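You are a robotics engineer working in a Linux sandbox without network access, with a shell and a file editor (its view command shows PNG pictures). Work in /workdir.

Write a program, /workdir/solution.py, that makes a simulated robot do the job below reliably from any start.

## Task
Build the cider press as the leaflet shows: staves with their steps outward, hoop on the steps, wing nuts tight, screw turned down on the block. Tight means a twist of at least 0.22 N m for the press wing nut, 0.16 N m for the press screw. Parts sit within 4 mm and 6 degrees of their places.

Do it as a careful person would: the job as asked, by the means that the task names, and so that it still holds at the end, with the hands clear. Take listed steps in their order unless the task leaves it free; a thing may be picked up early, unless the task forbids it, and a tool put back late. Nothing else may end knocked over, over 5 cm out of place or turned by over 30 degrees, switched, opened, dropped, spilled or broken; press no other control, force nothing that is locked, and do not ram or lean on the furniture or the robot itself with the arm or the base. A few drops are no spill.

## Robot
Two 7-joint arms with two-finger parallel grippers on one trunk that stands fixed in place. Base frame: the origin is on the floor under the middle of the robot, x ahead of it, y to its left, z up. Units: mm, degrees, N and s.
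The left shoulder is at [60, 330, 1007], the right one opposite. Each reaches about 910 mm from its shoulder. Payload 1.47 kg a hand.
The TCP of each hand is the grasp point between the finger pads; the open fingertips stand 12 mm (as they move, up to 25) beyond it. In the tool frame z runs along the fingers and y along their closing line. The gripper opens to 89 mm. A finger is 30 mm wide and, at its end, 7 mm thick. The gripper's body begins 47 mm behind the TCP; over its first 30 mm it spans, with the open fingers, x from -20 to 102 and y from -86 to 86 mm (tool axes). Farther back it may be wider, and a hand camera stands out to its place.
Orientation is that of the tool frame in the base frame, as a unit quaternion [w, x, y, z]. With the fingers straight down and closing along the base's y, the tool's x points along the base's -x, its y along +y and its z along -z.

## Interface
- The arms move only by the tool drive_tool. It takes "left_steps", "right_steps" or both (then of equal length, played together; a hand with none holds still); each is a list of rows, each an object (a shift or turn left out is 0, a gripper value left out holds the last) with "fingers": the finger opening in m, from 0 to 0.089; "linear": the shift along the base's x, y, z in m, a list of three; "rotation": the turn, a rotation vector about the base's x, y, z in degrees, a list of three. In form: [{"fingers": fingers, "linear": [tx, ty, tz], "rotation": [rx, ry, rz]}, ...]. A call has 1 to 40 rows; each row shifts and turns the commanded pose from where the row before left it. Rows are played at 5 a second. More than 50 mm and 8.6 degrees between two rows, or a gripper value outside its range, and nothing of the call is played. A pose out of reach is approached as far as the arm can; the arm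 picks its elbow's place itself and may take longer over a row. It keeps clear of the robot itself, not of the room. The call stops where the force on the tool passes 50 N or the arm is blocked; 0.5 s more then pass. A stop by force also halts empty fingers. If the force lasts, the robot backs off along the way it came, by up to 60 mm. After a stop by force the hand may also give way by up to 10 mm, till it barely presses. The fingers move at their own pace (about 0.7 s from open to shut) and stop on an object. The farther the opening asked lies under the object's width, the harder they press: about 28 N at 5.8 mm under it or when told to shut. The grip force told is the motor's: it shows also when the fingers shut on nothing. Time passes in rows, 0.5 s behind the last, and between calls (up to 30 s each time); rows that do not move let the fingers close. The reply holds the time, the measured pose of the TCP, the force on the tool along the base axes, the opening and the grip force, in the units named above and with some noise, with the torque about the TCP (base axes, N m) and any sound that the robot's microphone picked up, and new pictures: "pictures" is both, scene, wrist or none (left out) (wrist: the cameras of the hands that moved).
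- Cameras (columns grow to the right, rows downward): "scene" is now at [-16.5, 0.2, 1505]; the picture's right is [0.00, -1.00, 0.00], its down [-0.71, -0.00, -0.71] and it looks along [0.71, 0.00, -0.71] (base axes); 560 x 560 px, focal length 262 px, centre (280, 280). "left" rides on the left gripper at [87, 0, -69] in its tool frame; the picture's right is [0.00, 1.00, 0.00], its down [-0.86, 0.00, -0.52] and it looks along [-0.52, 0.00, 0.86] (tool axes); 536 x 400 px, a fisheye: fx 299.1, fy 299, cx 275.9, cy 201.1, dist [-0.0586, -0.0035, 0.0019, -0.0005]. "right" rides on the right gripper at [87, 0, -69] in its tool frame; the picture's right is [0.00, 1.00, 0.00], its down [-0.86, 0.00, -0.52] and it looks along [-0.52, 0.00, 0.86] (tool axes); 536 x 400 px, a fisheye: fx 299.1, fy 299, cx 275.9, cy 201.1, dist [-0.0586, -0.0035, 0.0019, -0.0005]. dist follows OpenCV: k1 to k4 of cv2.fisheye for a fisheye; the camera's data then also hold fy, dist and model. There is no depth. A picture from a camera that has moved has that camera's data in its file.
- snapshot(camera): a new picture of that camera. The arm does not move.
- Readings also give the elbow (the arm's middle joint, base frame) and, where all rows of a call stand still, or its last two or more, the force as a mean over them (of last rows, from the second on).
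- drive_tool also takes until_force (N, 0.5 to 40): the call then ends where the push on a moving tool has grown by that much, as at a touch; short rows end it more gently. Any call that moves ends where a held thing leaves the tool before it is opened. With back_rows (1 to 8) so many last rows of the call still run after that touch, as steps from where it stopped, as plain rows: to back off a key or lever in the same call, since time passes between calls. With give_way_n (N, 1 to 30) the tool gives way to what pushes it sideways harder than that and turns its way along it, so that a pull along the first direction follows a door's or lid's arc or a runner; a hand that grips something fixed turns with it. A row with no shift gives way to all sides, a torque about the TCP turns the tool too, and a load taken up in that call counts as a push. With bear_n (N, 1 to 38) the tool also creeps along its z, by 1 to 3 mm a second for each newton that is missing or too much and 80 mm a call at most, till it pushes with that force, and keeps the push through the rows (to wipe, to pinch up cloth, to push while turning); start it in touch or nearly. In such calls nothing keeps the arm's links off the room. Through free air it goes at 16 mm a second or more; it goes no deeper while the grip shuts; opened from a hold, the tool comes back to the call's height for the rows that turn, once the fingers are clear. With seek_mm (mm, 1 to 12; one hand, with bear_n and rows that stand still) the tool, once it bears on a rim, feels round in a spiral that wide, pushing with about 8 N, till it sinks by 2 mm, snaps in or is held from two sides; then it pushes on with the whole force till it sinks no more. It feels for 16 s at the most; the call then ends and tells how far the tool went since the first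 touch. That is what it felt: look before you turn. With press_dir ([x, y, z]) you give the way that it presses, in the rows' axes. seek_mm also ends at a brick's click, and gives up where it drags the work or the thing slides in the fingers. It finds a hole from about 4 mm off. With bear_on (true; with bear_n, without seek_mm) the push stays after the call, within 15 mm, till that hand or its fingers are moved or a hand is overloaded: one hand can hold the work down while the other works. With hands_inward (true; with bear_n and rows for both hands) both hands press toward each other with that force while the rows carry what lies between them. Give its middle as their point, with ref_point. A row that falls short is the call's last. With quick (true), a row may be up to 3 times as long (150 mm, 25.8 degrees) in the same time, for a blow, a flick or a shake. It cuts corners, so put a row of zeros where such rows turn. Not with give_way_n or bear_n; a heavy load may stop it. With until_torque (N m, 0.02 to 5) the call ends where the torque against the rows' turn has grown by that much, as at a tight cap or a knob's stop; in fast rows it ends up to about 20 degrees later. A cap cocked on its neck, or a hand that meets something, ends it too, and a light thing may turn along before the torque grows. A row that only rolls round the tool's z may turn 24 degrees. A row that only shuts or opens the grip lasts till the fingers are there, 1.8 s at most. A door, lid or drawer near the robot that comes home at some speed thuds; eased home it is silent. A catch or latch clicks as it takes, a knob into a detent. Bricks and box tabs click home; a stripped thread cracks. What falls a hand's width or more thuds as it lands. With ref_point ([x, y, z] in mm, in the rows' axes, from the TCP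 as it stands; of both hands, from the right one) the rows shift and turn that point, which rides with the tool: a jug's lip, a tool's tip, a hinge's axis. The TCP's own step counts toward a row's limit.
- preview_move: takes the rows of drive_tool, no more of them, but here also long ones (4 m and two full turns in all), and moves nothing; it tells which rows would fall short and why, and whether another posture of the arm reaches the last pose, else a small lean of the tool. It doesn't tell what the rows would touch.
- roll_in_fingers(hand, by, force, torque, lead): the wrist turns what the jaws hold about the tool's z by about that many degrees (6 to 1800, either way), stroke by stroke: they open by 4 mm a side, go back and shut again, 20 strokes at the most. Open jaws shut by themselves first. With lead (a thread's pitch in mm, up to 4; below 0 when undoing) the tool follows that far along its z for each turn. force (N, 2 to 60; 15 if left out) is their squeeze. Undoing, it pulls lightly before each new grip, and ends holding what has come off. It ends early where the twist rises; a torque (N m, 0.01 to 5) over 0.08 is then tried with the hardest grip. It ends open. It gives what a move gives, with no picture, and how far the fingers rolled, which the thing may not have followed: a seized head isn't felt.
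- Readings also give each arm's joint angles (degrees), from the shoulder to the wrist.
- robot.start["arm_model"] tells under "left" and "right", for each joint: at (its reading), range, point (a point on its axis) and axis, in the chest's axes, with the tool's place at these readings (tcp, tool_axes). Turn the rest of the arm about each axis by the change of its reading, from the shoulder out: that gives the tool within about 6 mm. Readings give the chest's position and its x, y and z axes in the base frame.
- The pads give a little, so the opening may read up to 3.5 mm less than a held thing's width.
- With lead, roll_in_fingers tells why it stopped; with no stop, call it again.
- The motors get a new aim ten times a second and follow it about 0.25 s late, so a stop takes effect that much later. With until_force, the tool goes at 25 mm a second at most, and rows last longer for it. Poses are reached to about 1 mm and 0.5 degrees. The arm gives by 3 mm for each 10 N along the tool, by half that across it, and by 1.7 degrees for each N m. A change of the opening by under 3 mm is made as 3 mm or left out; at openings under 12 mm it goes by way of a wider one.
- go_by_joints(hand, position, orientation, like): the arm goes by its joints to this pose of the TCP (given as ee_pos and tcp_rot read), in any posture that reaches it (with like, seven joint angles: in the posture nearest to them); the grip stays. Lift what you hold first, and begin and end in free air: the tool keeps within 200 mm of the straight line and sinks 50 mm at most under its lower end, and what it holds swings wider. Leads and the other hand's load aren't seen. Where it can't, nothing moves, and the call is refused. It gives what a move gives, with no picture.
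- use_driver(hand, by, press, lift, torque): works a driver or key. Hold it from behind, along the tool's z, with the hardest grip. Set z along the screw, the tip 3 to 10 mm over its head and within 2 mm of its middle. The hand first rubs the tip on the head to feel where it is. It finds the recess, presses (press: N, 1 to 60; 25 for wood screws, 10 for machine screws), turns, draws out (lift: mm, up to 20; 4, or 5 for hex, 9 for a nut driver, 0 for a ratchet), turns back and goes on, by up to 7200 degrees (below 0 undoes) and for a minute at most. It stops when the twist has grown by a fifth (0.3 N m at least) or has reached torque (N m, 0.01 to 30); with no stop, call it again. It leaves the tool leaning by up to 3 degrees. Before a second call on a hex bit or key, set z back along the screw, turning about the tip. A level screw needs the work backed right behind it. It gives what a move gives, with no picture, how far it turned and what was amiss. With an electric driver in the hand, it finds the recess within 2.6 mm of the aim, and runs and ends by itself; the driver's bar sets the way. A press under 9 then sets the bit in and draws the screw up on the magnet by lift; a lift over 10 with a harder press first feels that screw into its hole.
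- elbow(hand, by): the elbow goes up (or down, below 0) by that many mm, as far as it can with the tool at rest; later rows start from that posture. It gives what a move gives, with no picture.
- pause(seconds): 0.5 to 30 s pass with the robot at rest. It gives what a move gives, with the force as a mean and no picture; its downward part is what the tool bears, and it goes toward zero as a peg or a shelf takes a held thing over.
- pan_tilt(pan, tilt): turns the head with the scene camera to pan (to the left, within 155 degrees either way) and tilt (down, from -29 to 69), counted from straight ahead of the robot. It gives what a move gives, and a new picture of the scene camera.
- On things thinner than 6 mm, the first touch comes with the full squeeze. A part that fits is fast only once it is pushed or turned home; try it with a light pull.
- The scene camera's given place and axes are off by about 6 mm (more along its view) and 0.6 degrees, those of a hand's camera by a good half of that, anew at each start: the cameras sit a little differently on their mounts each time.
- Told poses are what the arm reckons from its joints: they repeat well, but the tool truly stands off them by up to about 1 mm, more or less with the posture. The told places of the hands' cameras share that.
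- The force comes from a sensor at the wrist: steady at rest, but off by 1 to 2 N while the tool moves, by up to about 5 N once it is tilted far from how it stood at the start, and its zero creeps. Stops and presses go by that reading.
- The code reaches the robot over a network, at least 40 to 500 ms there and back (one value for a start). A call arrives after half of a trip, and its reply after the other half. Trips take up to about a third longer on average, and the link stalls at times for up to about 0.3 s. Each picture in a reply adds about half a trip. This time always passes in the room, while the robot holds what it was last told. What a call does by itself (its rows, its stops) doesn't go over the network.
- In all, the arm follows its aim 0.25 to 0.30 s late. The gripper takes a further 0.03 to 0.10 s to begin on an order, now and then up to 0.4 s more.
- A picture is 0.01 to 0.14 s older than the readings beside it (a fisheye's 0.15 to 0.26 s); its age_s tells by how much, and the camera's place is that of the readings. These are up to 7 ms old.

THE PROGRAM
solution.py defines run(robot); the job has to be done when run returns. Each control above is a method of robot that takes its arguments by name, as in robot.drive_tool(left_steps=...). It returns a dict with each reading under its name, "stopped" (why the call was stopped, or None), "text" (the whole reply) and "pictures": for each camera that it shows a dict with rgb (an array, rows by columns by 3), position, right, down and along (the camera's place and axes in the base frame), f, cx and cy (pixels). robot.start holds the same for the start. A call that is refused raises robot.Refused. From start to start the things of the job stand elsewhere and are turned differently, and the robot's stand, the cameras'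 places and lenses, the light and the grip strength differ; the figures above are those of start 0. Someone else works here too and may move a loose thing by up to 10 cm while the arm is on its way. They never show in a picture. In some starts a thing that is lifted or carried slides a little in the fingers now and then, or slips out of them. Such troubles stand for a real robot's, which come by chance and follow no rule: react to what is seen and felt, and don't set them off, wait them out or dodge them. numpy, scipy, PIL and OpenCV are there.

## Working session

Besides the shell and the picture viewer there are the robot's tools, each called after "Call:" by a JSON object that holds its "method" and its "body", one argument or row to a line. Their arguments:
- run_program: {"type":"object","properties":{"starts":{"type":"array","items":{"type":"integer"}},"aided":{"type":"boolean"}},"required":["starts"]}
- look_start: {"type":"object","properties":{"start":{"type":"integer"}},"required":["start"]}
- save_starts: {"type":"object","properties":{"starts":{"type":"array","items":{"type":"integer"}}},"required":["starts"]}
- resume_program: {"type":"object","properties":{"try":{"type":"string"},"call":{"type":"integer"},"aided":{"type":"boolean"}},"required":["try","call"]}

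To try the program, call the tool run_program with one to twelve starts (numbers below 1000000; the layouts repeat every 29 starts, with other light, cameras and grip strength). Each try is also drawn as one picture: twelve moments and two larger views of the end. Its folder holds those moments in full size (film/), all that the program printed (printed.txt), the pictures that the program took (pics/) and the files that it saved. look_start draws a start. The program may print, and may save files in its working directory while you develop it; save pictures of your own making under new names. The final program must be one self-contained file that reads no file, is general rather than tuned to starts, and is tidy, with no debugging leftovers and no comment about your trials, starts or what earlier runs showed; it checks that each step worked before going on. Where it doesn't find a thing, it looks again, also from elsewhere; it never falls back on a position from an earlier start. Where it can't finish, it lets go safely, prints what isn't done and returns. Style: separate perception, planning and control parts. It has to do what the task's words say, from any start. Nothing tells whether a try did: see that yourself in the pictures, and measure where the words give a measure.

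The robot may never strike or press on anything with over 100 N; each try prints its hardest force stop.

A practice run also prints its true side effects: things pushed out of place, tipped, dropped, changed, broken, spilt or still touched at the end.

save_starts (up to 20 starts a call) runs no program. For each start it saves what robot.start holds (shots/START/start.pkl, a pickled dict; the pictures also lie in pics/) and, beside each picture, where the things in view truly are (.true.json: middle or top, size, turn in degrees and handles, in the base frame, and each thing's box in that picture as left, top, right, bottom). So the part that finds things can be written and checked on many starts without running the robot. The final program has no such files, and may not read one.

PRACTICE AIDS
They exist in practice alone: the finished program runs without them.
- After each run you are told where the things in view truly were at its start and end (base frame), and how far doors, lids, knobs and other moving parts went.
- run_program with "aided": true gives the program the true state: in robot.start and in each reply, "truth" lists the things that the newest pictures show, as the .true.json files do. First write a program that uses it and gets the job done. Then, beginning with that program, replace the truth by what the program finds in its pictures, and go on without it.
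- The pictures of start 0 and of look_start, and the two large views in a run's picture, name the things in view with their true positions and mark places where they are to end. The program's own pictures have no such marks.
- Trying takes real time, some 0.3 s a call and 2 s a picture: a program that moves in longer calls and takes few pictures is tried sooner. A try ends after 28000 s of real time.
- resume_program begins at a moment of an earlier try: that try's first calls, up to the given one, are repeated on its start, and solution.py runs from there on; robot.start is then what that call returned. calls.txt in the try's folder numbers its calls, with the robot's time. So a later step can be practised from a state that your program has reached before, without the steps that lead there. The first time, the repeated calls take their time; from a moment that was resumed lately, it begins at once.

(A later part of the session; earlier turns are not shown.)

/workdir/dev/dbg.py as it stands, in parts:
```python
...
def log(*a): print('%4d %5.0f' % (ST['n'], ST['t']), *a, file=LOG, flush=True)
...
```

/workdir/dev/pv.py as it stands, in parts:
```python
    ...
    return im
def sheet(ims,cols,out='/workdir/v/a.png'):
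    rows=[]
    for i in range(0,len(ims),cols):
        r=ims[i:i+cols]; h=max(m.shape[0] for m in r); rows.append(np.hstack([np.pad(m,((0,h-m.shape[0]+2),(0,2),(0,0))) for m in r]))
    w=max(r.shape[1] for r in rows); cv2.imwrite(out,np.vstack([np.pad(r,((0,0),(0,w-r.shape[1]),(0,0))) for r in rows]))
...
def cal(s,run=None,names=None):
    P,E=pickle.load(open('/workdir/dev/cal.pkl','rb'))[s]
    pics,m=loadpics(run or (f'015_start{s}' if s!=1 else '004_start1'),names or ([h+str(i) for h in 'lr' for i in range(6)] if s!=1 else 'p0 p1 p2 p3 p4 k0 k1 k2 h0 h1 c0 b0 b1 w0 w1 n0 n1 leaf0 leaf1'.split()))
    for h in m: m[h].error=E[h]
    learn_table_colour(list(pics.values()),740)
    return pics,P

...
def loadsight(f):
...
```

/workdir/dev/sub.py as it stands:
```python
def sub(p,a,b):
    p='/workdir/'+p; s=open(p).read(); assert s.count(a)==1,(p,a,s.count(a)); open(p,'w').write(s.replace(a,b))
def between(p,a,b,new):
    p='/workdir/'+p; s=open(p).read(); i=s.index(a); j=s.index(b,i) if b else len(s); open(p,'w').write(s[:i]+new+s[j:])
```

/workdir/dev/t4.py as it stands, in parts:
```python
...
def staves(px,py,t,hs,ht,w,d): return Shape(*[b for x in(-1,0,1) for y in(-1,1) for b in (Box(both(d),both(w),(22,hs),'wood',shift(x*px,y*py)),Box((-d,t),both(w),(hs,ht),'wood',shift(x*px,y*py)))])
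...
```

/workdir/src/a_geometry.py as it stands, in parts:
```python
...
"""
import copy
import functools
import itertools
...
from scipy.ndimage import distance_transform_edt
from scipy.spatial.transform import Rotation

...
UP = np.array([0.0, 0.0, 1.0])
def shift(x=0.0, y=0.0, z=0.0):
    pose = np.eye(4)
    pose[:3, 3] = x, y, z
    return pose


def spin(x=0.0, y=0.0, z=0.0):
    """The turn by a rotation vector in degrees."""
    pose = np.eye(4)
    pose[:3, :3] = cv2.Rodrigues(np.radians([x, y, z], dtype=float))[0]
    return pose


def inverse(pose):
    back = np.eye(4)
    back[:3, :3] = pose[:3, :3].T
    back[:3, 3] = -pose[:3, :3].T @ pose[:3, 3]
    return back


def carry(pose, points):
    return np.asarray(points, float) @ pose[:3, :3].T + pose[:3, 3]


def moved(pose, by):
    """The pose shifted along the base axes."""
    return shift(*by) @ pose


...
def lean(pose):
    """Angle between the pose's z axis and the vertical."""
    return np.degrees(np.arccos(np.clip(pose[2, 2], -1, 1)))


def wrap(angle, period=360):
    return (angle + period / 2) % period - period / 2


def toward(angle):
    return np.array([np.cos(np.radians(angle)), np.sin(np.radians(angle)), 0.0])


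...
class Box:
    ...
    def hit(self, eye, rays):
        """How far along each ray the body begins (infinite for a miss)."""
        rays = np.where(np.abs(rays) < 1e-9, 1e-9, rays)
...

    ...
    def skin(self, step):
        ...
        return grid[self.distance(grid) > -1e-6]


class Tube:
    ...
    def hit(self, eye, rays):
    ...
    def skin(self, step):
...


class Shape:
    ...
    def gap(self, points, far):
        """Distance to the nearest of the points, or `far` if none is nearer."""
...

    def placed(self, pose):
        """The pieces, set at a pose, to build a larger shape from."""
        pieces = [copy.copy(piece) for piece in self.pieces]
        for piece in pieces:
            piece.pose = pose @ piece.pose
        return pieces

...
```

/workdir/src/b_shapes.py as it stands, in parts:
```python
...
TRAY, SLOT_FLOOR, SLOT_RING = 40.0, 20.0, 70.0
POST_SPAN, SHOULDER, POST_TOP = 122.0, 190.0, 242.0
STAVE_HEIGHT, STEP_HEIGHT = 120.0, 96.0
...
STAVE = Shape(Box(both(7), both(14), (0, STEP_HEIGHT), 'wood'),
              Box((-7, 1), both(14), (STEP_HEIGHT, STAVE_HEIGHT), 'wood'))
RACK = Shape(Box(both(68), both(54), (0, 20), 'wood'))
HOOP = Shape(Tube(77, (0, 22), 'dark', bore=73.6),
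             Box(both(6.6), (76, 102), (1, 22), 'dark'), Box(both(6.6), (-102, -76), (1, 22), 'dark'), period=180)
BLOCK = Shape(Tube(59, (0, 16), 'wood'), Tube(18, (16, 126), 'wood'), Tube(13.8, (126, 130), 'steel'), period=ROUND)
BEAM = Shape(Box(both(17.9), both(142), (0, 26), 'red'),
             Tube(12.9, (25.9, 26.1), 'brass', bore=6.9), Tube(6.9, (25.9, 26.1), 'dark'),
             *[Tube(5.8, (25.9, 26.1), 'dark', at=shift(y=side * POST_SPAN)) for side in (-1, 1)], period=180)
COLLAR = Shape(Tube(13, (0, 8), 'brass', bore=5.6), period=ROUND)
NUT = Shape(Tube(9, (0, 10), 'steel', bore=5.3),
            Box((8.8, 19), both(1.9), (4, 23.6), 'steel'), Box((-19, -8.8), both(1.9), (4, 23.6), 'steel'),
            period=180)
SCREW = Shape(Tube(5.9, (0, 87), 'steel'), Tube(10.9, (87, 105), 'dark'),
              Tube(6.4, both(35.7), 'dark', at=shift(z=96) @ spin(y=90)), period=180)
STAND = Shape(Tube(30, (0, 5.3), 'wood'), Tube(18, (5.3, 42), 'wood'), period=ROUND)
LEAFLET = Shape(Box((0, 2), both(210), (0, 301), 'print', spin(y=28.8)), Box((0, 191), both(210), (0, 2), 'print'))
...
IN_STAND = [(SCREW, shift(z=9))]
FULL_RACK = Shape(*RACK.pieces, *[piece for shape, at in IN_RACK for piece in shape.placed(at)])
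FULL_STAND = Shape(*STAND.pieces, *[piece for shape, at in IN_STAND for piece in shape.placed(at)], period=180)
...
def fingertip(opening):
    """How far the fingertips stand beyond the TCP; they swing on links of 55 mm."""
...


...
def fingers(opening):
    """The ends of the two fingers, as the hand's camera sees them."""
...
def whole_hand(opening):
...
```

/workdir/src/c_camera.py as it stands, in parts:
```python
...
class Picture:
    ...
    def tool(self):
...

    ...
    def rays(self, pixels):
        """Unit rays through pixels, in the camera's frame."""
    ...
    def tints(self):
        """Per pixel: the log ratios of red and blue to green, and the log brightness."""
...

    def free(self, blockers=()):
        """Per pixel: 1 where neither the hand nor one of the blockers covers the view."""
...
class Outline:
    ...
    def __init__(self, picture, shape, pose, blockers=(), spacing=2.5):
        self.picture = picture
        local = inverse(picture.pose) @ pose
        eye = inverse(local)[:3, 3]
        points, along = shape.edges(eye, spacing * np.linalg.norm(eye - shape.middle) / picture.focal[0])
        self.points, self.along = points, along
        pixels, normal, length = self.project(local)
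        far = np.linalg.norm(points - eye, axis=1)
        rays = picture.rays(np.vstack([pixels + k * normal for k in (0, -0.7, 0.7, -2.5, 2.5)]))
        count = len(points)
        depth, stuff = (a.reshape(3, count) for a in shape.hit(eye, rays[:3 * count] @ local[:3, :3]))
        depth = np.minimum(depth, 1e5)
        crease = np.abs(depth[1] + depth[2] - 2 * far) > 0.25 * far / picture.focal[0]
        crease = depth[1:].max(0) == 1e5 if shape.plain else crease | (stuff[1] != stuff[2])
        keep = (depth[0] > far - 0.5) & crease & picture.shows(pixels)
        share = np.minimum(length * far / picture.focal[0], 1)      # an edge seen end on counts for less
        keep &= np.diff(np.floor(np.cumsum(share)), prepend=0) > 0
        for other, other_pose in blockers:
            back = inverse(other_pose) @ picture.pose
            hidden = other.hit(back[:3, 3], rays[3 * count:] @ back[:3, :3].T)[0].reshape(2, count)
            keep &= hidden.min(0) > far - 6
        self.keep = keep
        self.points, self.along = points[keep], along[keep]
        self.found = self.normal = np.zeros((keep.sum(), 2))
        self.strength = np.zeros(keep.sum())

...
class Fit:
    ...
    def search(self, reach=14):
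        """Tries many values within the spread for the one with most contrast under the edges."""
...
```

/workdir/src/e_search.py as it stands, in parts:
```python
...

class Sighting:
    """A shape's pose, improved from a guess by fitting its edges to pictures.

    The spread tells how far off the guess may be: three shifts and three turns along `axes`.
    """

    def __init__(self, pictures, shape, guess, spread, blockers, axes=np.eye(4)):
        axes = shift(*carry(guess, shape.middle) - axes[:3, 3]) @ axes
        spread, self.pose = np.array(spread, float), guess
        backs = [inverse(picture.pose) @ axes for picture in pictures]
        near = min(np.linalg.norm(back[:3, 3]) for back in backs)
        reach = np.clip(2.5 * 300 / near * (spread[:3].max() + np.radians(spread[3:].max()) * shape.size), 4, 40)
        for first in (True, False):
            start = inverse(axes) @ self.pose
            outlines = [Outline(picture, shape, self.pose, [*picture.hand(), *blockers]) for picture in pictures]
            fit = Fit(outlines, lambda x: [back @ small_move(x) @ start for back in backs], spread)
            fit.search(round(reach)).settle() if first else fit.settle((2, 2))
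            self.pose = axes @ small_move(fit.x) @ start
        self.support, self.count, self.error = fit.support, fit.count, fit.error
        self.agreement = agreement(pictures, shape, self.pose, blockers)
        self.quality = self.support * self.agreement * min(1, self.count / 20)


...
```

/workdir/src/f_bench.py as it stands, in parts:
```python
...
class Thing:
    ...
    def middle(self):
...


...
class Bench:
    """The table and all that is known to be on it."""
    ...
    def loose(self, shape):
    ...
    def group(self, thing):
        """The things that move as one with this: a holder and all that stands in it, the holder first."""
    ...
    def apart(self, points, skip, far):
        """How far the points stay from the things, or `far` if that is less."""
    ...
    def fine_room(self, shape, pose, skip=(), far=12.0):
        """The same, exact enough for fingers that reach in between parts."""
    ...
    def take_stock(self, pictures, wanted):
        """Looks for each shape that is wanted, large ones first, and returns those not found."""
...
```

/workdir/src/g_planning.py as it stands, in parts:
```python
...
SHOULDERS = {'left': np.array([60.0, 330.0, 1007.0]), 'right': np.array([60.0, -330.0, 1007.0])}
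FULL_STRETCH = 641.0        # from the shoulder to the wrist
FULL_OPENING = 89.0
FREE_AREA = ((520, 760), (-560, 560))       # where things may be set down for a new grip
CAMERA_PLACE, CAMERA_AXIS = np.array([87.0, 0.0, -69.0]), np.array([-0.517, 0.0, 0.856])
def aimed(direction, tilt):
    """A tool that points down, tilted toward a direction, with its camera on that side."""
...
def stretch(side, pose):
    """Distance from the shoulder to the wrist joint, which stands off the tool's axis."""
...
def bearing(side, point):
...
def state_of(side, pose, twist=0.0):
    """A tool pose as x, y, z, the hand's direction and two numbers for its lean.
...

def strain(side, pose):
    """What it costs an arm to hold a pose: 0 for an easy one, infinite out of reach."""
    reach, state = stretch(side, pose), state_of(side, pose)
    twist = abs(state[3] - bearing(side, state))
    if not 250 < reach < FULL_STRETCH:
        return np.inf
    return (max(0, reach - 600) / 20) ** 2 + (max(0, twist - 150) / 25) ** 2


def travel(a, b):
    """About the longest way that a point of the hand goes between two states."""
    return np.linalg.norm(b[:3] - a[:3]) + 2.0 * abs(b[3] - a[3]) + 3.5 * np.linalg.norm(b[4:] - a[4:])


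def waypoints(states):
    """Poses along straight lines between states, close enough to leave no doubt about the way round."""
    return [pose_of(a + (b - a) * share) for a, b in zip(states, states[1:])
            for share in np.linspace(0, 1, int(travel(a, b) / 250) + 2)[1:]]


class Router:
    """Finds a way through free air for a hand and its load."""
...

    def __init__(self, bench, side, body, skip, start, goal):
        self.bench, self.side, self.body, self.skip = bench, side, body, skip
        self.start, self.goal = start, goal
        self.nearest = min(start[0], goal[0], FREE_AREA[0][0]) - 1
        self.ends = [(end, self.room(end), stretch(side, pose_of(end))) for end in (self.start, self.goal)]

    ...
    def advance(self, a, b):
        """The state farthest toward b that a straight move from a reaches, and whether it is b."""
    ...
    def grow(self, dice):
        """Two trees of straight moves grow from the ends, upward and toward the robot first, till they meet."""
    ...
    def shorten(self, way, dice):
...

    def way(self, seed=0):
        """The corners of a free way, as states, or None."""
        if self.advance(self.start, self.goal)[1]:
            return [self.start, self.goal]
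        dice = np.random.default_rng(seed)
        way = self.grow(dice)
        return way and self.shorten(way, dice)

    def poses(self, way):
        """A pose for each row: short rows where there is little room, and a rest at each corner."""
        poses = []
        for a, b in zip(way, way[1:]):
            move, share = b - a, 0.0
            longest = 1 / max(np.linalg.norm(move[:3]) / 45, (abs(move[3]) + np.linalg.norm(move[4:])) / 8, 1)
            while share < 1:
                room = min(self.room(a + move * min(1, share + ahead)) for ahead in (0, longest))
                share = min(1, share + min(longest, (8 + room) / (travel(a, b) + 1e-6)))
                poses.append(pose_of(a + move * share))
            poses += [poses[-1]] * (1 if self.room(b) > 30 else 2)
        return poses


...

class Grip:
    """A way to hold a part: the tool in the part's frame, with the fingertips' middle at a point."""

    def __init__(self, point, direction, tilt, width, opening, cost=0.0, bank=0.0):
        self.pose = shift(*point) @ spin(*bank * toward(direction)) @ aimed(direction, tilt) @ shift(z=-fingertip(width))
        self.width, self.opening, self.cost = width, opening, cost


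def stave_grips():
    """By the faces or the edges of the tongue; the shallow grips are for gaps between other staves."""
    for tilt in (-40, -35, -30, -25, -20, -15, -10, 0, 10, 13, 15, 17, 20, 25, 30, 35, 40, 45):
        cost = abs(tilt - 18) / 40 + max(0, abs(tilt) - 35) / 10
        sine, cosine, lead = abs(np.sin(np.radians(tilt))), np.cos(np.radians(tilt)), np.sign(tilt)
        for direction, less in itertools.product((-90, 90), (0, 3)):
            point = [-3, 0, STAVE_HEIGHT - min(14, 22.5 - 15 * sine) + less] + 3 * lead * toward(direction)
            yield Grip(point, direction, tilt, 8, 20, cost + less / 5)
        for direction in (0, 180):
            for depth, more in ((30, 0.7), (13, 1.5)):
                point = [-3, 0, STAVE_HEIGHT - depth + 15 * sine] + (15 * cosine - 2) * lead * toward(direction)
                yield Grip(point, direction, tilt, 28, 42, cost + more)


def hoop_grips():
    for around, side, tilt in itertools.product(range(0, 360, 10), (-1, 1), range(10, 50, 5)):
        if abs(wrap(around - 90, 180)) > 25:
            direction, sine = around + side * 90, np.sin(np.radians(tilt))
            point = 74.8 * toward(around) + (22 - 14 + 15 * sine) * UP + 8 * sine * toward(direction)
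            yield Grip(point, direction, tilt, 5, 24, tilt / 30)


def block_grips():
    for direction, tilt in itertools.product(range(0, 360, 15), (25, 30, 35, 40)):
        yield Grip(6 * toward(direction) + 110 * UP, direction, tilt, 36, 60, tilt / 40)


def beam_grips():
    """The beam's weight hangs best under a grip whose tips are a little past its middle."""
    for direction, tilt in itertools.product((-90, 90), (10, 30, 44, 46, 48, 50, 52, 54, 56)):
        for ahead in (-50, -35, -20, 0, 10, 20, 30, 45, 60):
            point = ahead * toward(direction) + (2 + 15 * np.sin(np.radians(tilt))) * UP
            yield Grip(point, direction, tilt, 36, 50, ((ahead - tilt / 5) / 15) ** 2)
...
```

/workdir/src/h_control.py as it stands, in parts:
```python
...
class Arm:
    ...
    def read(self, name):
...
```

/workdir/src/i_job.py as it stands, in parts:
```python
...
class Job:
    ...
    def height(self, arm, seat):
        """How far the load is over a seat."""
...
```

```bash
cd /workdir && python3 - <<'E'
exec(open('dev/sub.py').read())
between('src/e_search.py','class Sighting:','        spread, self.pose','''class Sighting:
    """A shape's pose, improved from a guess by fitting its edges to pictures.

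    The spread tells how far off the guess may be: three shifts and three turns in the frame `axes`,
    or else along the base axes through the shape's middle.
    """

    def __init__(self, pictures, shape, guess, spread, blockers, axes=None):
        axes = shift(*carry(guess, shape.middle)) if axes is None else axes
''')
sub('src/c_camera.py','        self.keep = keep\n','        self.keep = keep  # DEV\n')
E
cat > dev/t15.py <<'E'
exec(open('/workdir/dev/pv.py').read())
import re
rows=[]
for s in (0,1,3,4,5):
    L=open(f'/workdir/runs/019_start{s}/log.txt').read().split('\n')
    for i,l in enumerate(L):
        if 'check_load ->' in l and 'est-true' in l:
            n=int(l.split()[0]); e=np.array(re.search(r'\[(.*?)\]',l).group(1).split(),float)
            fs=sorted(glob.glob(f'/workdir/runs/019_start{s}/o{n:04d}_*.pkl'),key=lambda f:int(f[:-4].split('_')[-1]))
            fs=[f for f in fs if 'PRESS' not in f]
            p,d=loadsight(fs[0]); sup=float(re.search(r' s([\d.]+) a',L[i-3]).group(1))
            app=d['pose'] if sup>.55 else d['guess']; true=carry(app,d['shape'].middle)-e
            rows.append((s,n,fs[0],true))
pickle.dump(rows,open('/workdir/dev/inhand.pkl','wb'))
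print(len(rows))
for s,n,f,true in rows:
    p,d=loadsight(f); sh=d['shape']; g=d['guess']; ax=p.tool@shift(z=fingertip(p.opening)-8)
    out=[]
    for sl in (0,4,8,12,18,24,30):
        S=Sighting([p],sh,moved(g,-sl*UP),(1.2,.4,1.2,.4,1.0,.4),d['blockers'],ax); out.append((S.support,carry(S.pose,sh.middle)-true,S.count))
    k=int(np.argmax([o[0] for o in out]))
    print(s,n,f.split('_')[-2][:5],'w%2.0f t%3.0f'%(p.opening,np.degrees(np.arcsin(p.tool[2,0]))),'g-t',(carry(g,sh.middle)-true).round(1),' '.join('%2.0f'%(o[0]*100) for o in out),'n',out[0][2],'e0',out[0][1].round(1),'best',out[k][1].round(1) if k else '')
E
python3 dev/t15.py | sed -e 's/  */ /g' -e 's/\[ /[/g'
```

```text
61
0 48 STAVE w28 t-35 g-t [1.5 1.8 1.3] 81 81 53 52 52 58 58 n 220 e0 [2. 1.4 1.6] best [2. 1.4 1.6]
0 77 STAVE w28 t 35 g-t [0. 1.5 -0.8] 80 77 76 55 49 44 41 n 117 e0 [-1.3 -0.1 -1.1] best 
0 110 STAVE w 8 t 15 g-t [-1.4 0.2 -0.4] 60 66 65 52 45 39 39 n 65 e0 [-0.8 0.2 -0.1] best [-1.5 0.7 -3.5]
0 132 STAVE w 8 t 35 g-t [-0.6 -1.1 -0.7] 56 56 57 63 69 68 65 n 53 e0 [0.4 -0.9 -0.8] best [0.2 -0.9 -18.8]
0 154 STAVE w 8 t 35 g-t [-0.8 -1.5 -0.5] 27 58 61 65 68 55 60 n 26 e0 [0.2 -0.8 -0.6] best [0.2 -0.9 -18.6]
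0 180 STAVE w 8 t 35 g-t [-0.9 0.2 -0.9] 58 64 65 65 68 56 63 n 58 e0 [-0.4 1.2 -1.2] best [-0.8 0.7 -19. ]
0 207 STAVE w28 t 30 g-t [-2.2 0.7 -0.8] 62 67 64 52 51 35 39 n 120 e0 [-0.7 0.1 -1.8] best [-1.4 0.4 -2.6]
0 228 STAVE w28 t 30 g-t [-1.4 0.4 -0.6] 70 72 72 60 43 28 46 n 118 e0 [-1.3 0.4 -1.9] best [-1.7 0.8 -4.8]
0 253 STAVE w 8 t 17 g-t [1.5 0.5 -1.6] 71 69 56 49 47 40 40 n 59 e0 [-0.7 -0.6 -0.9] best 
0 284 STAVE w 8 t 35 g-t [-2.5 0.1 0.2] 49 55 55 55 53 48 48 n 54 e0 [-0.8 0. 0.2] best [0. 0. -7.7]
0 321 STAVE w 8 t 35 g-t [2.1 -1.9 -1.1] 60 49 55 57 60 50 50 n 48 e0 [0.3 -0.5 -0.3] best 
0 346 STAVE w 8 t 45 g-t [-1.6 3. -0.3] 48 55 28 21 34 35 28 n 20 e0 [-1. 1.8 -0.9] best [-0.8 1.4 -3.2]
0 379 STAVE w 8 t 17 g-t [-1. -0.1 -0.4] 71 65 74 47 37 43 43 n 55 e0 [-1. -1.2 -0.3] best [-1.4 -3.2 -7.3]
0 411 HOOP w 4 t 40 g-t [3.3 2.2 -1.9] 53 19 17 23 29 25 16 n 745 e0 [4.2 1.4 0.5] best 
1 48 STAVE w28 t-40 g-t [0.5 1.6 -0.9] 91 91 59 57 55 63 63 n 200 e0 [0.2 1.4 0.3] best [0.3 1.4 0.3]
1 75 STAVE w28 t 35 g-t [-2.1 -0.5 -0.5] 80 80 79 67 54 28 30 n 114 e0 [-1.4 -0.4 -1.8] best 
1 108 STAVE w 8 t 15 g-t [0.2 -0.9 -1.1] 62 67 66 48 43 46 39 n 62 e0 [-1.6 -0.2 -1. ] best [-2.4 0.5 -4.1]
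1 130 STAVE w 8 t 35 g-t [0.6 -0.5 0. ] 62 74 61 79 83 76 76 n 44 e0 [-0.8 -0.3 -1. ] best [-6. -0.5 -17.8]
1 152 STAVE w 8 t 35 g-t [0.6 -0.6 -0.7] 58 62 63 70 68 54 62 n 41 e0 [-0.5 -1. -1.4] best [0.7 -0.6 -12.8]
1 178 STAVE w 8 t 35 g-t [-1.1 -1.8 -0.9] 50 56 63 65 65 60 60 n 56 e0 [-0.1 -0.3 -1.1] best [-0.3 -0.4 -19. ]
1 207 STAVE w28 t 30 g-t [-0.5 -1.6 0.3] 85 84 83 63 60 56 52 n 122 e0 [-1. -0.3 -1.2] best 
1 233 STAVE w 8 t 17 g-t [0.4 0. -0.7] 64 56 61 42 37 37 35 n 61 e0 [-0.5 -0.8 0.2] best 
1 258 STAVE w 8 t 35 g-t [-0.8 -0.8 1.1] 66 71 70 85 61 59 47 n 44 e0 [-0.2 -0.9 -0.7] best [-1.3 -0.7 -9.8]
1 294 STAVE w 8 t 20 g-t [0.9 0. -0.6] 64 62 65 64 47 41 37 n 61 e0 [0.8 0.3 -0.3] best [-1.2 1.1 -6.4]
1 317 STAVE w28 t 17 g-t [0.8 -0.1 0.3] 59 61 61 66 63 44 43 n 98 e0 [0.1 -0.7 -1.5] best [-0. -0.7 -11.9]
1 339 STAVE w 8 t 19 g-t [-0.4 -1.6 0.4] 63 69 76 69 39 43 33 n 52 e0 [-0.4 -2.3 -0.1] best [-0.8 -3.8 -6. ]
1 365 HOOP w 4 t 40 g-t [2.1 -3.1 -1.5] 84 57 19 23 25 30 19 n 770 e0 [-1.3 0.2 1.1] best 
1 390 BLOCK w36 t 30 g-t [-1.4 -0.5 -1. ] 70 70 71 40 33 21 23 n 349 e0 [-1.1 -0.3 -0.5] best [-1.1 -0.3 -0.6]
1 416 BEAM w36 t 52 g-t [-0.6 0.2 0.1] 79 79 77 42 40 25 24 n 688 e0 [-0.7 0.3 -0.3] best [-0.7 0.2 -0.3]
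1 439 COLLA w26 t 20 g-t [-0.6 -0.3 0.5] 90 88 88 38 22 16 15 n 136 e0 [-0.9 -0.1 0.4] best 
3 48 STAVE w28 t-35 g-t [0.8 -1.3 0.6] 84 78 53 53 52 60 59 n 222 e0 [1.5 -1.9 1.8] best 
3 80 STAVE w 8 t 17 g-t [0.5 0.2 -0.7] 77 75 74 69 53 53 35 n 65 e0 [0.7 -0.1 -1.5] best 
3 105 STAVE w28 t 40 g-t [0. -0.7 3.1] 88 93 91 89 59 45 45 n 110 e0 [0.1 -0.8 1.7] best [-0.2 -0.5 -0.6]
3 129 STAVE w 8 t 15 g-t [0.3 1.3 6.6] 39 64 61 52 47 38 37 n 76 e0 [-1.7 2.2 7.3] best [0.2 0. 0.7]
3 160 STAVE w 8 t 35 g-t [-0.5 0.1 -0.8] 66 72 66 67 66 61 54 n 49 e0 [-0.1 -0. -1.5] best [-0.5 0. -4.9]
3 182 STAVE w 8 t 35 g-t [-1.6 -0.8 -0.3] 57 62 65 63 65 57 56 n 53 e0 [0.3 0.3 -0.5] best [-0. 0.1 -18.4]
3 210 STAVE w 8 t 35 g-t [1.4 1.5 -1.2] 59 64 64 67 71 60 64 n 41 e0 [0.5 0.5 -0.4] best [1.1 1. -19.2]
3 235 STAVE w 8 t 17 g-t [1. -0.3 0.8] 78 86 87 78 58 42 40 n 69 e0 [1.1 -0.5 0.3] best [0.5 1. -5.2]
3 257 STAVE w28 t 40 g-t [-0.3 0. -1. ] 89 87 72 70 67 55 44 n 108 e0 [0. -0.2 -0.1] best 
3 283 STAVE w 8 t 17 g-t [0.2 -1.4 1.7] 69 64 72 55 47 41 38 n 62 e0 [0.6 -0.1 0.8] best [-0.5 -0.7 -4.8]
3 307 STAVE w 8 t 35 g-t [-1.1 -0.7 -1.3] 53 59 61 61 63 71 71 n 45 e0 [0.2 -0.7 -0.8] best [-0.1 -0.9 -31.4]
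3 329 STAVE w 8 t 35 g-t [-2.6 0.9 -1.4] 63 68 76 77 77 66 68 n 57 e0 [-1.2 0.3 -0. ] best [-1.4 0. -13.5]
3 352 STAVE w28 t 17 g-t [0.6 0. -0.8] 59 54 60 62 57 38 41 n 100 e0 [-0.1 -0.3 -0.7] best [0.3 -0.2 -13.5]
3 374 STAVE w 8 t 20 g-t [0.8 2.4 0.4] 61 65 58 47 47 48 40 n 51 e0 [1.1 1.5 1. ] best [0.9 0.2 -1.2]
4 48 STAVE w28 t-35 g-t [-2. 0.3 -2.1] 74 73 54 54 53 62 58 n 217 e0 [-0.9 0.1 -1.1] best 
4 77 STAVE w28 t 35 g-t [-2.5 -0.8 -0.8] 83 81 78 66 45 38 54 n 119 e0 [-0.7 -0.1 -1.4] best 
4 112 STAVE w 8 t 15 g-t [-0.1 -2.1 -0.8] 67 70 70 42 39 47 37 n 60 e0 [-1.8 -1.3 -1. ] best [-3.2 -0.1 -6.5]
4 134 STAVE w 8 t 35 g-t [-0.8 -0.7 -1.6] 53 55 54 58 61 54 53 n 42 e0 [-0.5 -0.7 -1.7] best [-0.6 -0.7 -19.6]
4 160 STAVE w 8 t 35 g-t [-1.4 -0.8 -0.9] 56 67 56 57 59 52 55 n 49 e0 [-0.9 -0.1 -1. ] best [-1.1 -0.7 -4.6]
4 184 STAVE w 8 t 35 g-t [-0.6 -1.3 -0.5] 68 81 76 70 61 53 66 n 49 e0 [-0.1 -0.7 -1.2] best [-0.2 -0.8 -4.6]
4 211 STAVE w 8 t 17 g-t [-1.5 -2.9 -1.4] 83 85 87 72 67 44 44 n 53 e0 [-1.6 -1.7 -1.5] best [-1.4 -0.1 -7.1]
5 48 STAVE w28 t 40 g-t [-1.9 0.4 -0.5] 83 77 72 78 66 51 49 n 130 e0 [-0.3 0.7 -0.3] best 
5 83 STAVE w28 t 35 g-t [-3.1 -2.1 -0.2] 84 89 77 78 72 67 59 n 119 e0 [-0.9 -1.3 -0.6] best [-1.1 -1.3 -2.2]
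5 120 STAVE w 8 t 15 g-t [0.9 -0.3 -1.2] 58 63 62 48 43 45 39 n 54 e0 [-0.7 0.6 -1. ] best [-1.5 1.2 -4.7]
5 143 STAVE w 8 t 35 g-t [0.6 0. -0.7] 55 69 67 74 51 45 48 n 45 e0 [-0.4 0.3 -1.4] best [-1.6 0.1 -10.7]
5 165 STAVE w 8 t 35 g-t [0.2 0.4 -0.3] 49 54 61 55 54 45 50 n 46 e0 [-0.1 0.6 -0.6] best [-0.9 -0.1 -7.4]
5 191 STAVE w 8 t 35 g-t [-0.3 -1.2 -0.7] 57 76 73 69 70 58 57 n 46 e0 [-0.9 -1.1 -0.6] best [-0.8 -2.1 -5.1]
5 218 STAVE w28 t 35 g-t [0.2 -1. 1.3] 86 89 81 84 82 47 43 n 107 e0 [-0.6 0.5 1. ] best [-0.9 0.5 -1.2]
5 246 STAVE w 8 t 17 g-t [0.2 -1.4 -0.5] 66 73 58 45 40 35 33 n 61 e0 [0.7 -1.1 -0.5] best [-0.7 -1.6 -1.6]
5 271 STAVE w 8 t 35 g-t [1.2 -0.1 10.1] 76 84 92 100 79 73 77 n 42 e0 [-1.7 0.1 9.8] best [-2.2 -0.1 -1.7]
5 292 STAVE w 8 t 35 g-t [2.4 0. 10.2] 63 61 64 80 63 59 62 n 41 e0 [-0.6 0.2 9.9] best [-1. -0.1 -1.8]
```

```bash
cd /workdir && cp -r src src_v4 && python3 - <<'E'
exec(open('dev/sub.py').read())
G='src/g_planning.py'
sub(G,"FREE_AREA = ((520, 760), (-560, 560))       # where things may be set down for a new grip",
"FREE_AREA = ((535, 780), (-520, 521))       # where things may be set down for a new grip\nWELL_IN = 600.0             # from this x on, a thing that falls is likely to stay on the table")
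between(G,'def strain(side, pose):','def travel(a, b):','''def strain(side, pose):
    """What it costs an arm to hold a pose: 0 for an easy one, infinite out of reach.

    A hand that lies nearly level should point away from the shoulder, which keeps the arm off the table.
    """
    reach = stretch(side, pose)
    if not 250 < reach < FULL_STRETCH or pose[2, 2] > 0.1:
        return np.inf
    state = state_of(side, pose)
    ahead = bearing(side, state)
    astray = wrap(np.degrees(np.arctan2(pose[1, 2], pose[0, 2])) - ahead) * max(0, pose[2, 2] + 0.5)
    return (max(0, reach - 600) / 20) ** 2 + (max(0, abs(state[3] - ahead) - 150) / 25) ** 2 + (astray / 15) ** 2


def withdrawn(tool, distance):
    """The tool drawn up and off what lies between its open fingers."""
    way = UP - tool[2, 1] * tool[:3, 1]
    return moved(tool, distance * way / np.linalg.norm(way))


''')
sub(G,'''    def __init__(self, bench, side, body, skip, start, goal):
        self.bench, self.side, self.body, self.skip = bench, side, body, skip
        self.start, self.goal = start, goal
        self.nearest = min(start[0], goal[0], FREE_AREA[0][0]) - 1
''','''    def __init__(self, bench, side, body, skip, start, goal, least_x):
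        self.bench, self.side, self.body, self.skip = bench, side, body, skip
        self.start, self.goal = start, goal
        self.nearest = min(start[0], goal[0], least_x) - 1
''')
between(G,'    def way(self, seed=0):','    def poses(self, way):','''    def way(self, dice):
        """The corners of a free way, as states, or None."""
        if self.advance(self.start, self.goal)[1]:
            return [self.start, self.goal]
        way = self.grow(dice)
        return way and self.shorten(way, dice)

''')
between(G,'class Grip:',None,'''class Grip:
    """A way to hold a part: the tool in the part's frame, the part's width there and the opening to come with."""

    def __init__(self, pose, width, opening, cost=0.0):
        self.pose, self.width, self.opening, self.cost = pose, width, opening, cost


def top_grip(point, direction, tilt, width, opening, cost, bank=0.0):
    """A grip from above, with the middle of the fingertips at a point."""
    tips = shift(*point) @ spin(*bank * toward(direction)) @ aimed(direction, tilt)
    return Grip(tips @ shift(z=-fingertip(width)), width, opening, cost)


def stave_grips():
    """By the faces or the edges of the tongue; the shallow grips are for gaps between other staves."""
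    for tilt in (-40, -35, -30, -25, -20, -15, -10, 0, 10, 13, 15, 17, 20, 25, 30, 35, 40, 45):
        cost = abs(tilt - 18) / 40 + max(0, abs(tilt) - 35) / 10
        sine, cosine, lead = abs(np.sin(np.radians(tilt))), np.cos(np.radians(tilt)), np.sign(tilt)
        for direction, less in itertools.product((-90, 90), (0, 3)):
            point = [-3, 0, STAVE_HEIGHT - min(14, 22.5 - 15 * sine) + less] + 3 * lead * toward(direction)
            yield top_grip(point, direction, tilt, 8, 20, cost + less / 5)
        for direction in (0, 180):
            for depth, more in ((30, 0.7), (13, 2.0)):
                point = [-3, 0, STAVE_HEIGHT - depth + 15 * sine] + (15 * cosine - 2) * lead * toward(direction)
                yield top_grip(point, direction, tilt, 28, 42, cost + more)


def hoop_grips():
    for around, side, tilt in itertools.product(range(0, 360, 10), (-1, 1), range(10, 50, 5)):
        if abs(wrap(around - 90, 180)) > 25:
            direction, sine = around + side * 90, np.sin(np.radians(tilt))
            point = 74.8 * toward(around) + (22 - 14 + 15 * sine) * UP + 8 * sine * toward(direction)
            yield top_grip(point, direction, tilt, 5, 24, tilt / 30)


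def block_grips():
    for direction, tilt in itertools.product(range(0, 360, 15), (25, 30, 35, 40, 50)):
        yield top_grip(6 * toward(direction) + 110 * UP, direction, tilt, 36, 60, tilt / 40)


def beam_grips():
    """The beam's weight hangs best under a grip whose tips are a little past its middle."""
    for direction, tilt in itertools.product((-90, 90), (10, 30, 44, 46, 48, 50, 52, 54, 56)):
        for ahead in (-50, -35, -20, 0, 10, 20, 30, 45, 60):
            point = ahead * toward(direction) + (2 + 15 * np.sin(np.radians(tilt))) * UP
            yield top_grip(point, direction, tilt, 36, 50, ((ahead - tilt / 5) / 15) ** 2)


def collar_grips():
    for direction, tilt in itertools.product(range(0, 360, 15), (10, 15, 20, 25, 35, 45)):
        point = 6 * toward(direction) + (1.6 + 15 * np.sin(np.radians(tilt))) * UP
        yield top_grip(point, direction, tilt, 26, 42, tilt / 10)


def nut_grips():
    for direction, tilt in itertools.product((0, 180), (-20, -15, -8, 0, 8, 15, 20, 28)):
        yield top_grip((11 + 15 * abs(np.sin(np.radians(tilt)))) * UP, direction, tilt, 4, 26, abs(tilt - 12) / 10)


def screw_grips():
    """By the hub, or by one arm of the round bar, on which the hand can also lean sideways."""
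    for direction in (0, 180):
        for tilt in (20, 28, 33, 38, 45):
            yield top_grip(6 * toward(direction) + 86 * UP, direction, tilt, 22, 44, tilt / 30)
        for tilt, bank in itertools.product((10, 25), (-50, -40, -30, 30, 40, 50)):
            under = carry(spin(*bank * toward(direction)), -9 * UP)
            yield top_grip(96 * UP - 27 * toward(direction) + under, direction, tilt, 13, 44, 3 + abs(bank) / 30, bank)


def side_grips(height, directions, width, cost=0.0):
    """Grips from all round, for a part that has fallen: the jaws close across its axis at a height."""
    for direction, around in itertools.product(directions, range(0, 360, 15)):
        frame = shift(z=height) @ spin(z=direction) @ spin(y=around)
        for aside, depth in itertools.product((-9, 0, 9), (1.5, 3.5, 5.5, 7.5, 12)):
            yield Grip(frame @ shift(aside, 0, depth - fingertip(width)), width, width + 14, cost + 8 / depth + abs(aside) / 9)


class Kind:
    """How the parts of one shape are handled.

    girths: where it can be taken from the side, as arguments of side_grips; entry: how far over
    its seat a part first meets what guides it; drop: from how far over the seat it may be let go;
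    pitch: spacing of the tries at a hole that it missed; lift: how far it must rise to be free
    of its holder; turns: the turns about its seat's z that will do.
    """

    def __init__(self, name, shape, grips, girths, entry, pitch, drop=0, lift=30, turns=range(0, 360, 15)):
        self.name, self.shape, self.grips, self.girths = name, shape, list(grips), girths
        self.entry, self.pitch, self.drop, self.lift, self.turns = entry, pitch, drop, lift, turns

    @functools.cached_property
    def all_grips(self):
        return self.grips + [grip for girth in self.girths for grip in side_grips(*girth)]


ALL_ROUND = range(0, 360, 15)
KINDS = {kind.shape: kind for kind in (
    Kind('stave', STAVE, stave_grips(),
         [(z, (0, 180), 28, abs(z - 75) / 30) for z in (20, 45, 62, 80, 104)]
         + [(z, (-90, 90), 14, abs(z - 75) / 30) for z in (20, 45, 62, 80)],
         entry=TRAY - SLOT_FLOOR, pitch=1.5, drop=14, lift=36, turns=[0]),
    Kind('hoop', HOOP, hoop_grips(), [], entry=STAVE_HEIGHT - STEP_HEIGHT, pitch=1.5, drop=16, turns=[0, 180]),
    Kind('block', BLOCK, block_grips(), [(z, ALL_ROUND, 36, z / 40) for z in (70, 100)], entry=100, pitch=4),
    Kind('crossbeam', BEAM, beam_grips(), [(13, (-90, 90), 36, 2)],
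         entry=POST_TOP - SHOULDER, pitch=1.2, drop=16, turns=[0, 180]),
    Kind('collar', COLLAR, collar_grips(), [(4, ALL_ROUND, 26)], entry=26, pitch=1.0),
    Kind('wing nut', NUT, nut_grips(), [(14, [a + b for a in (-90, 90) for b in (-20, 0, 20)], 37), (5, (0, 180), 18)],
         entry=9, pitch=0.8),
    Kind('screw', SCREW, screw_grips(), [(z, ALL_ROUND, 12) for z in (55, 68)], entry=31.5, pitch=1.0, lift=55))}

HOVER = 18.0        # a part waits so far over its entry while the camera checks it
APPROACH = 45.0     # the open hand waits so far over its grip


class Seat:
    """A place for a part; its entry is 0 on the bare table."""

    def __init__(self, pose, entry=0.0, holder=None):
        self.pose, self.entry, self.holder = pose, entry, holder


class Move:
    """One arm takes a thing with a grip and brings it to a seat, letting go `drop` over it."""

    def __init__(self, side, thing, grip, seat, drop=0.0):
        self.side, self.thing, self.grip, self.seat, self.drop = side, thing, grip, seat, drop
        self.kind = KINDS[thing.shape]


def tightness(room):
    return np.inf if room < 0.8 else 4 / room


def cheapest(choices, true_cost, count):
    """The best few of (least cost, choice) pairs; true costs are worked out only where they can matter."""
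    good = []
    for least, choice in sorted(choices, key=lambda pair: pair[0]):
        if least == np.inf or (len(good) == count and least + 1.2 >= good[-1][0]):
            break
        cost = true_cost(choice)
        if cost < np.inf:
            good = sorted(good + [(cost, choice)], key=lambda pair: pair[0])[:count]
    return good


class Mover:
    """Weighs the ways to move things of one kind, as the bench stands now.

    A rough cost is a lower bound that leaves out what the hand might touch.
    """

    def __init__(self, bench, kind):
        self.bench, self.kind = bench, kind
        for name in ('holds', 'taking', 'setting', 'reaching'):
            setattr(self, name, functools.lru_cache(maxsize=None)(getattr(self, name)))

    def room(self, opening, tool, thing):
        return self.bench.fine_room(whole_hand(round(opening)), tool, [thing])

    def holds(self, thing, from_all_round):
        """The ways for an arm to reach a thing, as (rough cost, side, grip)."""
        holds = []
        for grip in self.kind.all_grips if from_all_round else self.kind.grips:
            tool = thing.pose @ grip.pose
            lowest = tool[2, 3] + fingertip(grip.width) * tool[2, 2] - 15 * abs(tool[2, 0]) - grip.width / 2 * abs(tool[2, 1])
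            if tool[2, 2] < -0.3 and abs(tool[2, 1]) < 0.8 and lowest > self.bench.height + 0.8:
                holds += [(grip.cost + 3 * thing.mishaps[side, grip] + strain(side, tool)
                           + strain(side, moved(tool, max(APPROACH, self.kind.lift) * UP)), side, grip) for side in SHOULDERS]
        return [hold for hold in holds if hold[0] < np.inf]

    def taking(self, thing, grip):
        """The cost of the tight spots round the hand as it takes a thing."""
        tool, cost = thing.pose @ grip.pose, 0.0
        for opening, rise in ((grip.opening, 0), (grip.width, 0), (grip.opening, APPROACH / 2), (grip.opening, APPROACH)):
            if cost < np.inf:
                cost += tightness(self.room(opening, withdrawn(tool, rise), thing)) / 2
        own = whole_hand(grip.opening).gap(carry(inverse(grip.pose), thing.shape.skin(3.0)), 2) if cost < np.inf else 0
        return cost if own > 1 else np.inf

    def reaching(self, side, grip, seat):
        """The rough cost of bringing a grip to a seat."""
        tool = seat.pose @ grip.pose
        if abs(tool[2, 1]) > 0.8:
            return np.inf
        return sum(strain(side, moved(tool, rise * UP)) for rise in (min(self.kind.drop, seat.entry), seat.entry + HOVER))

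    def setting(self, thing, grip, seat):
        """The cost of the tight spots round the hand at a seat, and the drop that makes it least."""
        tool, top, opening = seat.pose @ grip.pose, seat.entry + HOVER, grip.width + 5
        drops = np.arange(0, min(self.kind.drop, seat.entry) + 1, 1.0)
        cost, best = np.inf, 0.0
        for drop in drops if self.room(opening, moved(tool, drops[-1] * UP), thing) > 0 else ():
            if drop / 5 < cost:
                cost, best = min((cost, best), (tightness(self.room(opening, moved(tool, drop * UP), thing)) + drop / 5, drop))
        for rise in ((top + best) / 2, top):
            if cost < np.inf:
                cost += tightness(self.room(opening, moved(tool, rise * UP), thing)) / 2
        return cost, best

    def direct(self, things, seats, from_all_round=False, count=4):
        """The cheapest few moves that bring one of the things to one of the seats, with their costs."""
        def true_cost(choice):
            rough, _, thing, grip, seat = choice
            cost = rough + self.taking(thing, grip)
            return cost if cost == np.inf else cost + self.setting(thing, grip, seat)[0]

        choices = [(cost + self.reaching(side, grip, seat), side, thing, grip, seat)
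                   for thing in things for cost, side, grip in self.holds(thing, from_all_round) for seat in seats]
        return [(cost, Move(side, thing, grip, seat, self.setting(thing, grip, seat)[1]))
                for cost, (_, side, thing, grip, seat) in cheapest([(c[0], c) for c in choices], true_cost, count)]

    def spots(self, thing, rest=np.eye(4)):
        """Free places where a thing can stay as in `rest`, with their costs; near and safe ones come first."""
        if thing.shape is SCREW and lean(rest) < 45:
            for stand in self.bench.loose(STAND):
                yield from ((0, Seat(stand.pose @ IN_STAND[0][1] @ spin(z=turn), 33, stand)) for turn in ALL_ROUND)
            return
        places = [(np.hypot(x - thing.middle[0], y - thing.middle[1]) / 150 + max(0, WELL_IN - x) / 25, x, y)
                  for x in np.arange(*FREE_AREA[0], 35) for y in np.arange(*FREE_AREA[1], 40)]
        period = max(thing.shape.period, 90) if lean(rest) < 1 else 360
        for (cost, x, y), turn in itertools.product(sorted(places), range(0, period, 30)):
            pose = shift(x, y, self.bench.height) @ spin(z=turn) @ rest
            points = carry(pose, thing.shape.skin())
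            if points[:, 0].min() > FREE_AREA[0][0] - 35 and self.bench.apart(points, [thing], 26) > 25:
                yield cost, Seat(pose)

    def onward(self, thing, spot, seats):
        """The cost of the best move from a spot to one of the seats."""
        def true_cost(choice):
            rough, grip, seat = choice
            cost = rough + self.setting(thing, grip, seat)[0]
            return cost if cost == np.inf else cost + self.taking(there, grip)

        there = Thing(thing.shape, spot.pose)
        choices = [(cost + self.reaching(side, grip, seat), grip, seat)
                   for cost, side, grip in self.holds(there, False) for seat in seats]
        return min([cost for cost, _ in cheapest([(c[0], c) for c in choices], true_cost, 1)], default=np.inf)

    def detours(self, things, seats, from_all_round=False, count=4):
        """Moves to a free spot, from which the thing can be brought to a seat with another grip."""
        moves = []
        for thing in things:
            enough = len(moves) + 4 * count
            takeable = any(self.taking(thing, grip) < np.inf for _, _, grip in self.holds(thing, from_all_round))
            for cost, spot in self.spots(thing) if takeable else ():
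                for first, move in self.direct([thing], [spot], from_all_round, 1):
                    then = self.onward(thing, spot, seats) if seats else 0
                    moves += [(cost + first + then, move)] if then < np.inf else []
                if len(moves) >= enough:
                    break
        return sorted(moves, key=lambda pair: pair[0])[:count]

    def nearer(self, things, count=4):
        """Moves that leave a thing lying as it does, but where there is more room to take it."""
        dice, moves = np.random.default_rng(sum(sum(thing.mishaps.values()) for thing in things)), []
        for thing in things:
            rest = thing.shape.lying(thing.pose)
            for cost, spot in itertools.islice(self.spots(thing, rest), 200):
                if np.linalg.norm(spot.pose[:2, 3] - thing.pose[:2, 3]) > 60 and dice.random() < 0.2:
                    crowding = tightness(self.bench.apart(carry(spot.pose, thing.shape.skin()), [thing], 60) / 30)
                    moves += [(cost + crowding + first, move) for first, move in self.direct([thing], [spot], True, 1)]
        return sorted(moves, key=lambda pair: pair[0])[:count]

    def plans(self, things, seats):
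        """Moves that bring one of the things to a seat or nearer to it, the plainest first."""
        for from_all_round in (False, True):
            for plan in (self.direct, self.detours):
                yield from (move for _, move in plan(things, seats, from_all_round))
        yield from (move for _, move in self.nearer(things))

    def put_downs(self, side, thing, grip):
        """Moves that put a thing that is in the hand down on a free spot, upright if that can be done."""
        for rest in (np.eye(4), thing.shape.lying(thing.pose)):
            choices = [(cost + self.reaching(side, grip, spot), spot) for cost, spot in itertools.islice(self.spots(thing, rest), 400)]
            for _, (_, spot) in cheapest([(c[0], c) for c in choices], lambda c: c[0] + self.setting(thing, grip, c[1])[0], 6):
                yield Move(side, thing, grip, spot)
''')
sub('src/a_geometry.py','''    def placed(self, pose):''','''    def lying(self, pose):
        """The way of resting on a level top at z = 0 that is nearest to a pose; the middle is over the origin."""
        hull = ConvexHull(self.skin(3.0))
        normals, middle = hull.equations[:, :3], hull.points.mean(0)
        feet = middle - (normals @ middle + hull.equations[:, 3])[:, None] * normals
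        stable = (feet @ normals.T + hull.equations[:, 3]).max(1) < 0.05
        face = hull.equations[np.argmin(np.where(stable, normals @ pose[2, :3], 2))]
        axis = np.cross(face[:3], -UP)
        angle = np.degrees(np.arctan2(np.linalg.norm(axis), -face[2]))
        turn = spin(*axis * angle / np.linalg.norm(axis)) if np.linalg.norm(axis) > 1e-6 else spin(x=angle)
        return shift(*-carry(turn, middle)[:2], -face[3]) @ turn

    def placed(self, pose):''')
sub('src/a_geometry.py','import copy\n','import collections\nimport copy\n')
sub('src/a_geometry.py','from scipy.spatial.transform','from scipy.spatial import ConvexHull\nfrom scipy.spatial.transform')
E
```

```text
(no output)
```

```bash
cd /workdir && cat > dev/t16.py <<'E'
exec(open('/workdir/dev/pv.py').read())
import matplotlib; matplotlib.use('Agg'); import matplotlib.pyplot as plt
fig,ax=plt.subplots(2,4,figsize=(16,8))
for c,s in enumerate((0,3,5,8)):
    pics,P=cal(s); pics=list(pics.values()); b=Bench(P); b.take_stock(pics,[LEAFLET, FULL_RACK, FULL_RACK, HOOP, BLOCK, BEAM, COLLAR, COLLAR, NUT, NUT, FULL_STAND])
    for p in pics[:6]:
        grid=np.stack(np.meshgrid(np.arange(0,536,2.),np.arange(0,400,2.)),-1); rays=p.rays(grid).reshape(-1,3); D=[]
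        for t in b.things:
            back=inverse(t.pose)@p.pose; D.append(t.shape.hit(back[:3,3],rays@back[:3,:3].T)[0])
        D=np.array(D); who=np.where(np.isfinite(D.min(0)),D.argmin(0),-1).reshape(grid.shape[:2]); T=(p.tints()-np.float32([*p.mount.table,0]))[::2,::2]; fr=p.free()[::2,::2]>.5
        for sh,col in ((STAVE,'r'),(RACK,'y'),(BLOCK,'g'),(STAND,'c'),(COLLAR,'k'),(BEAM,'m')):
            m=np.isin(who,[i for i,t in enumerate(b.things) if t.shape is sh])&fr; m=cv2.erode(m.astype(np.uint8),np.ones((3,3)))>0; v=T[m][::5 if sh is not COLLAR else 1]
            ax[0,c].plot(v[:,0],v[:,1],col+'.',ms=1); ax[1,c].plot(v[:,0],v[:,2],col+'.',ms=1)
    ax[0,c].set_xlim(0,1);ax[1,c].set_xlim(0,1);ax[0,c].set_ylim(-.9,.2)
plt.tight_layout(); plt.savefig('/workdir/v/a.png',dpi=80)
E
python3 dev/t16.py
```

```text
Traceback (most recent call last):
  File "/workdir/dev/t16.py", line 2, in <module>
    import matplotlib; matplotlib.use('Agg'); import matplotlib.pyplot as plt
    ^^^^^^^^^^^^^^^^^
ModuleNotFoundError: No module named 'matplotlib'
```

```bash
cd /workdir && python3 - <<'E'
s=open('dev/t16.py').read()
s=s.replace("import matplotlib; matplotlib.use('Agg'); import matplotlib.pyplot as plt\nfig,ax=plt.subplots(2,4,figsize=(16,8))","im=np.full((600,1200,3),255,np.uint8); C=dict(r=(0,0,255),y=(0,200,220),g=(0,160,0),c=(255,200,0),k=(0,0,0),m=(255,0,255))")
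s=s.replace("ax[0,c].plot(v[:,0],v[:,1],col+'.',ms=1); ax[1,c].plot(v[:,0],v[:,2],col+'.',ms=1)","x=(np.clip(v[:,0],0,.99)*300+300*c).astype(int); im[(np.clip(.1-v[:,1],0,.99)*300).astype(int),x]=C[col]; im[(np.clip((1-v[:,2]-1)/2,0,.99)*300+300).astype(int),x]=C[col]")
s=s.replace("    ax[0,c].set_xlim(0,1);ax[1,c].set_xlim(0,1);ax[0,c].set_ylim(-.9,.2)\n","").replace("plt.tight_layout(); plt.savefig('/workdir/v/a.png',dpi=80)","im[::300]=0; im[:,::300]=0; cv2.imwrite('/workdir/v/a.png',im)")
open('dev/t16.py','w').write(s)
E
python3 dev/t16.py
```

```text
(no output)
```

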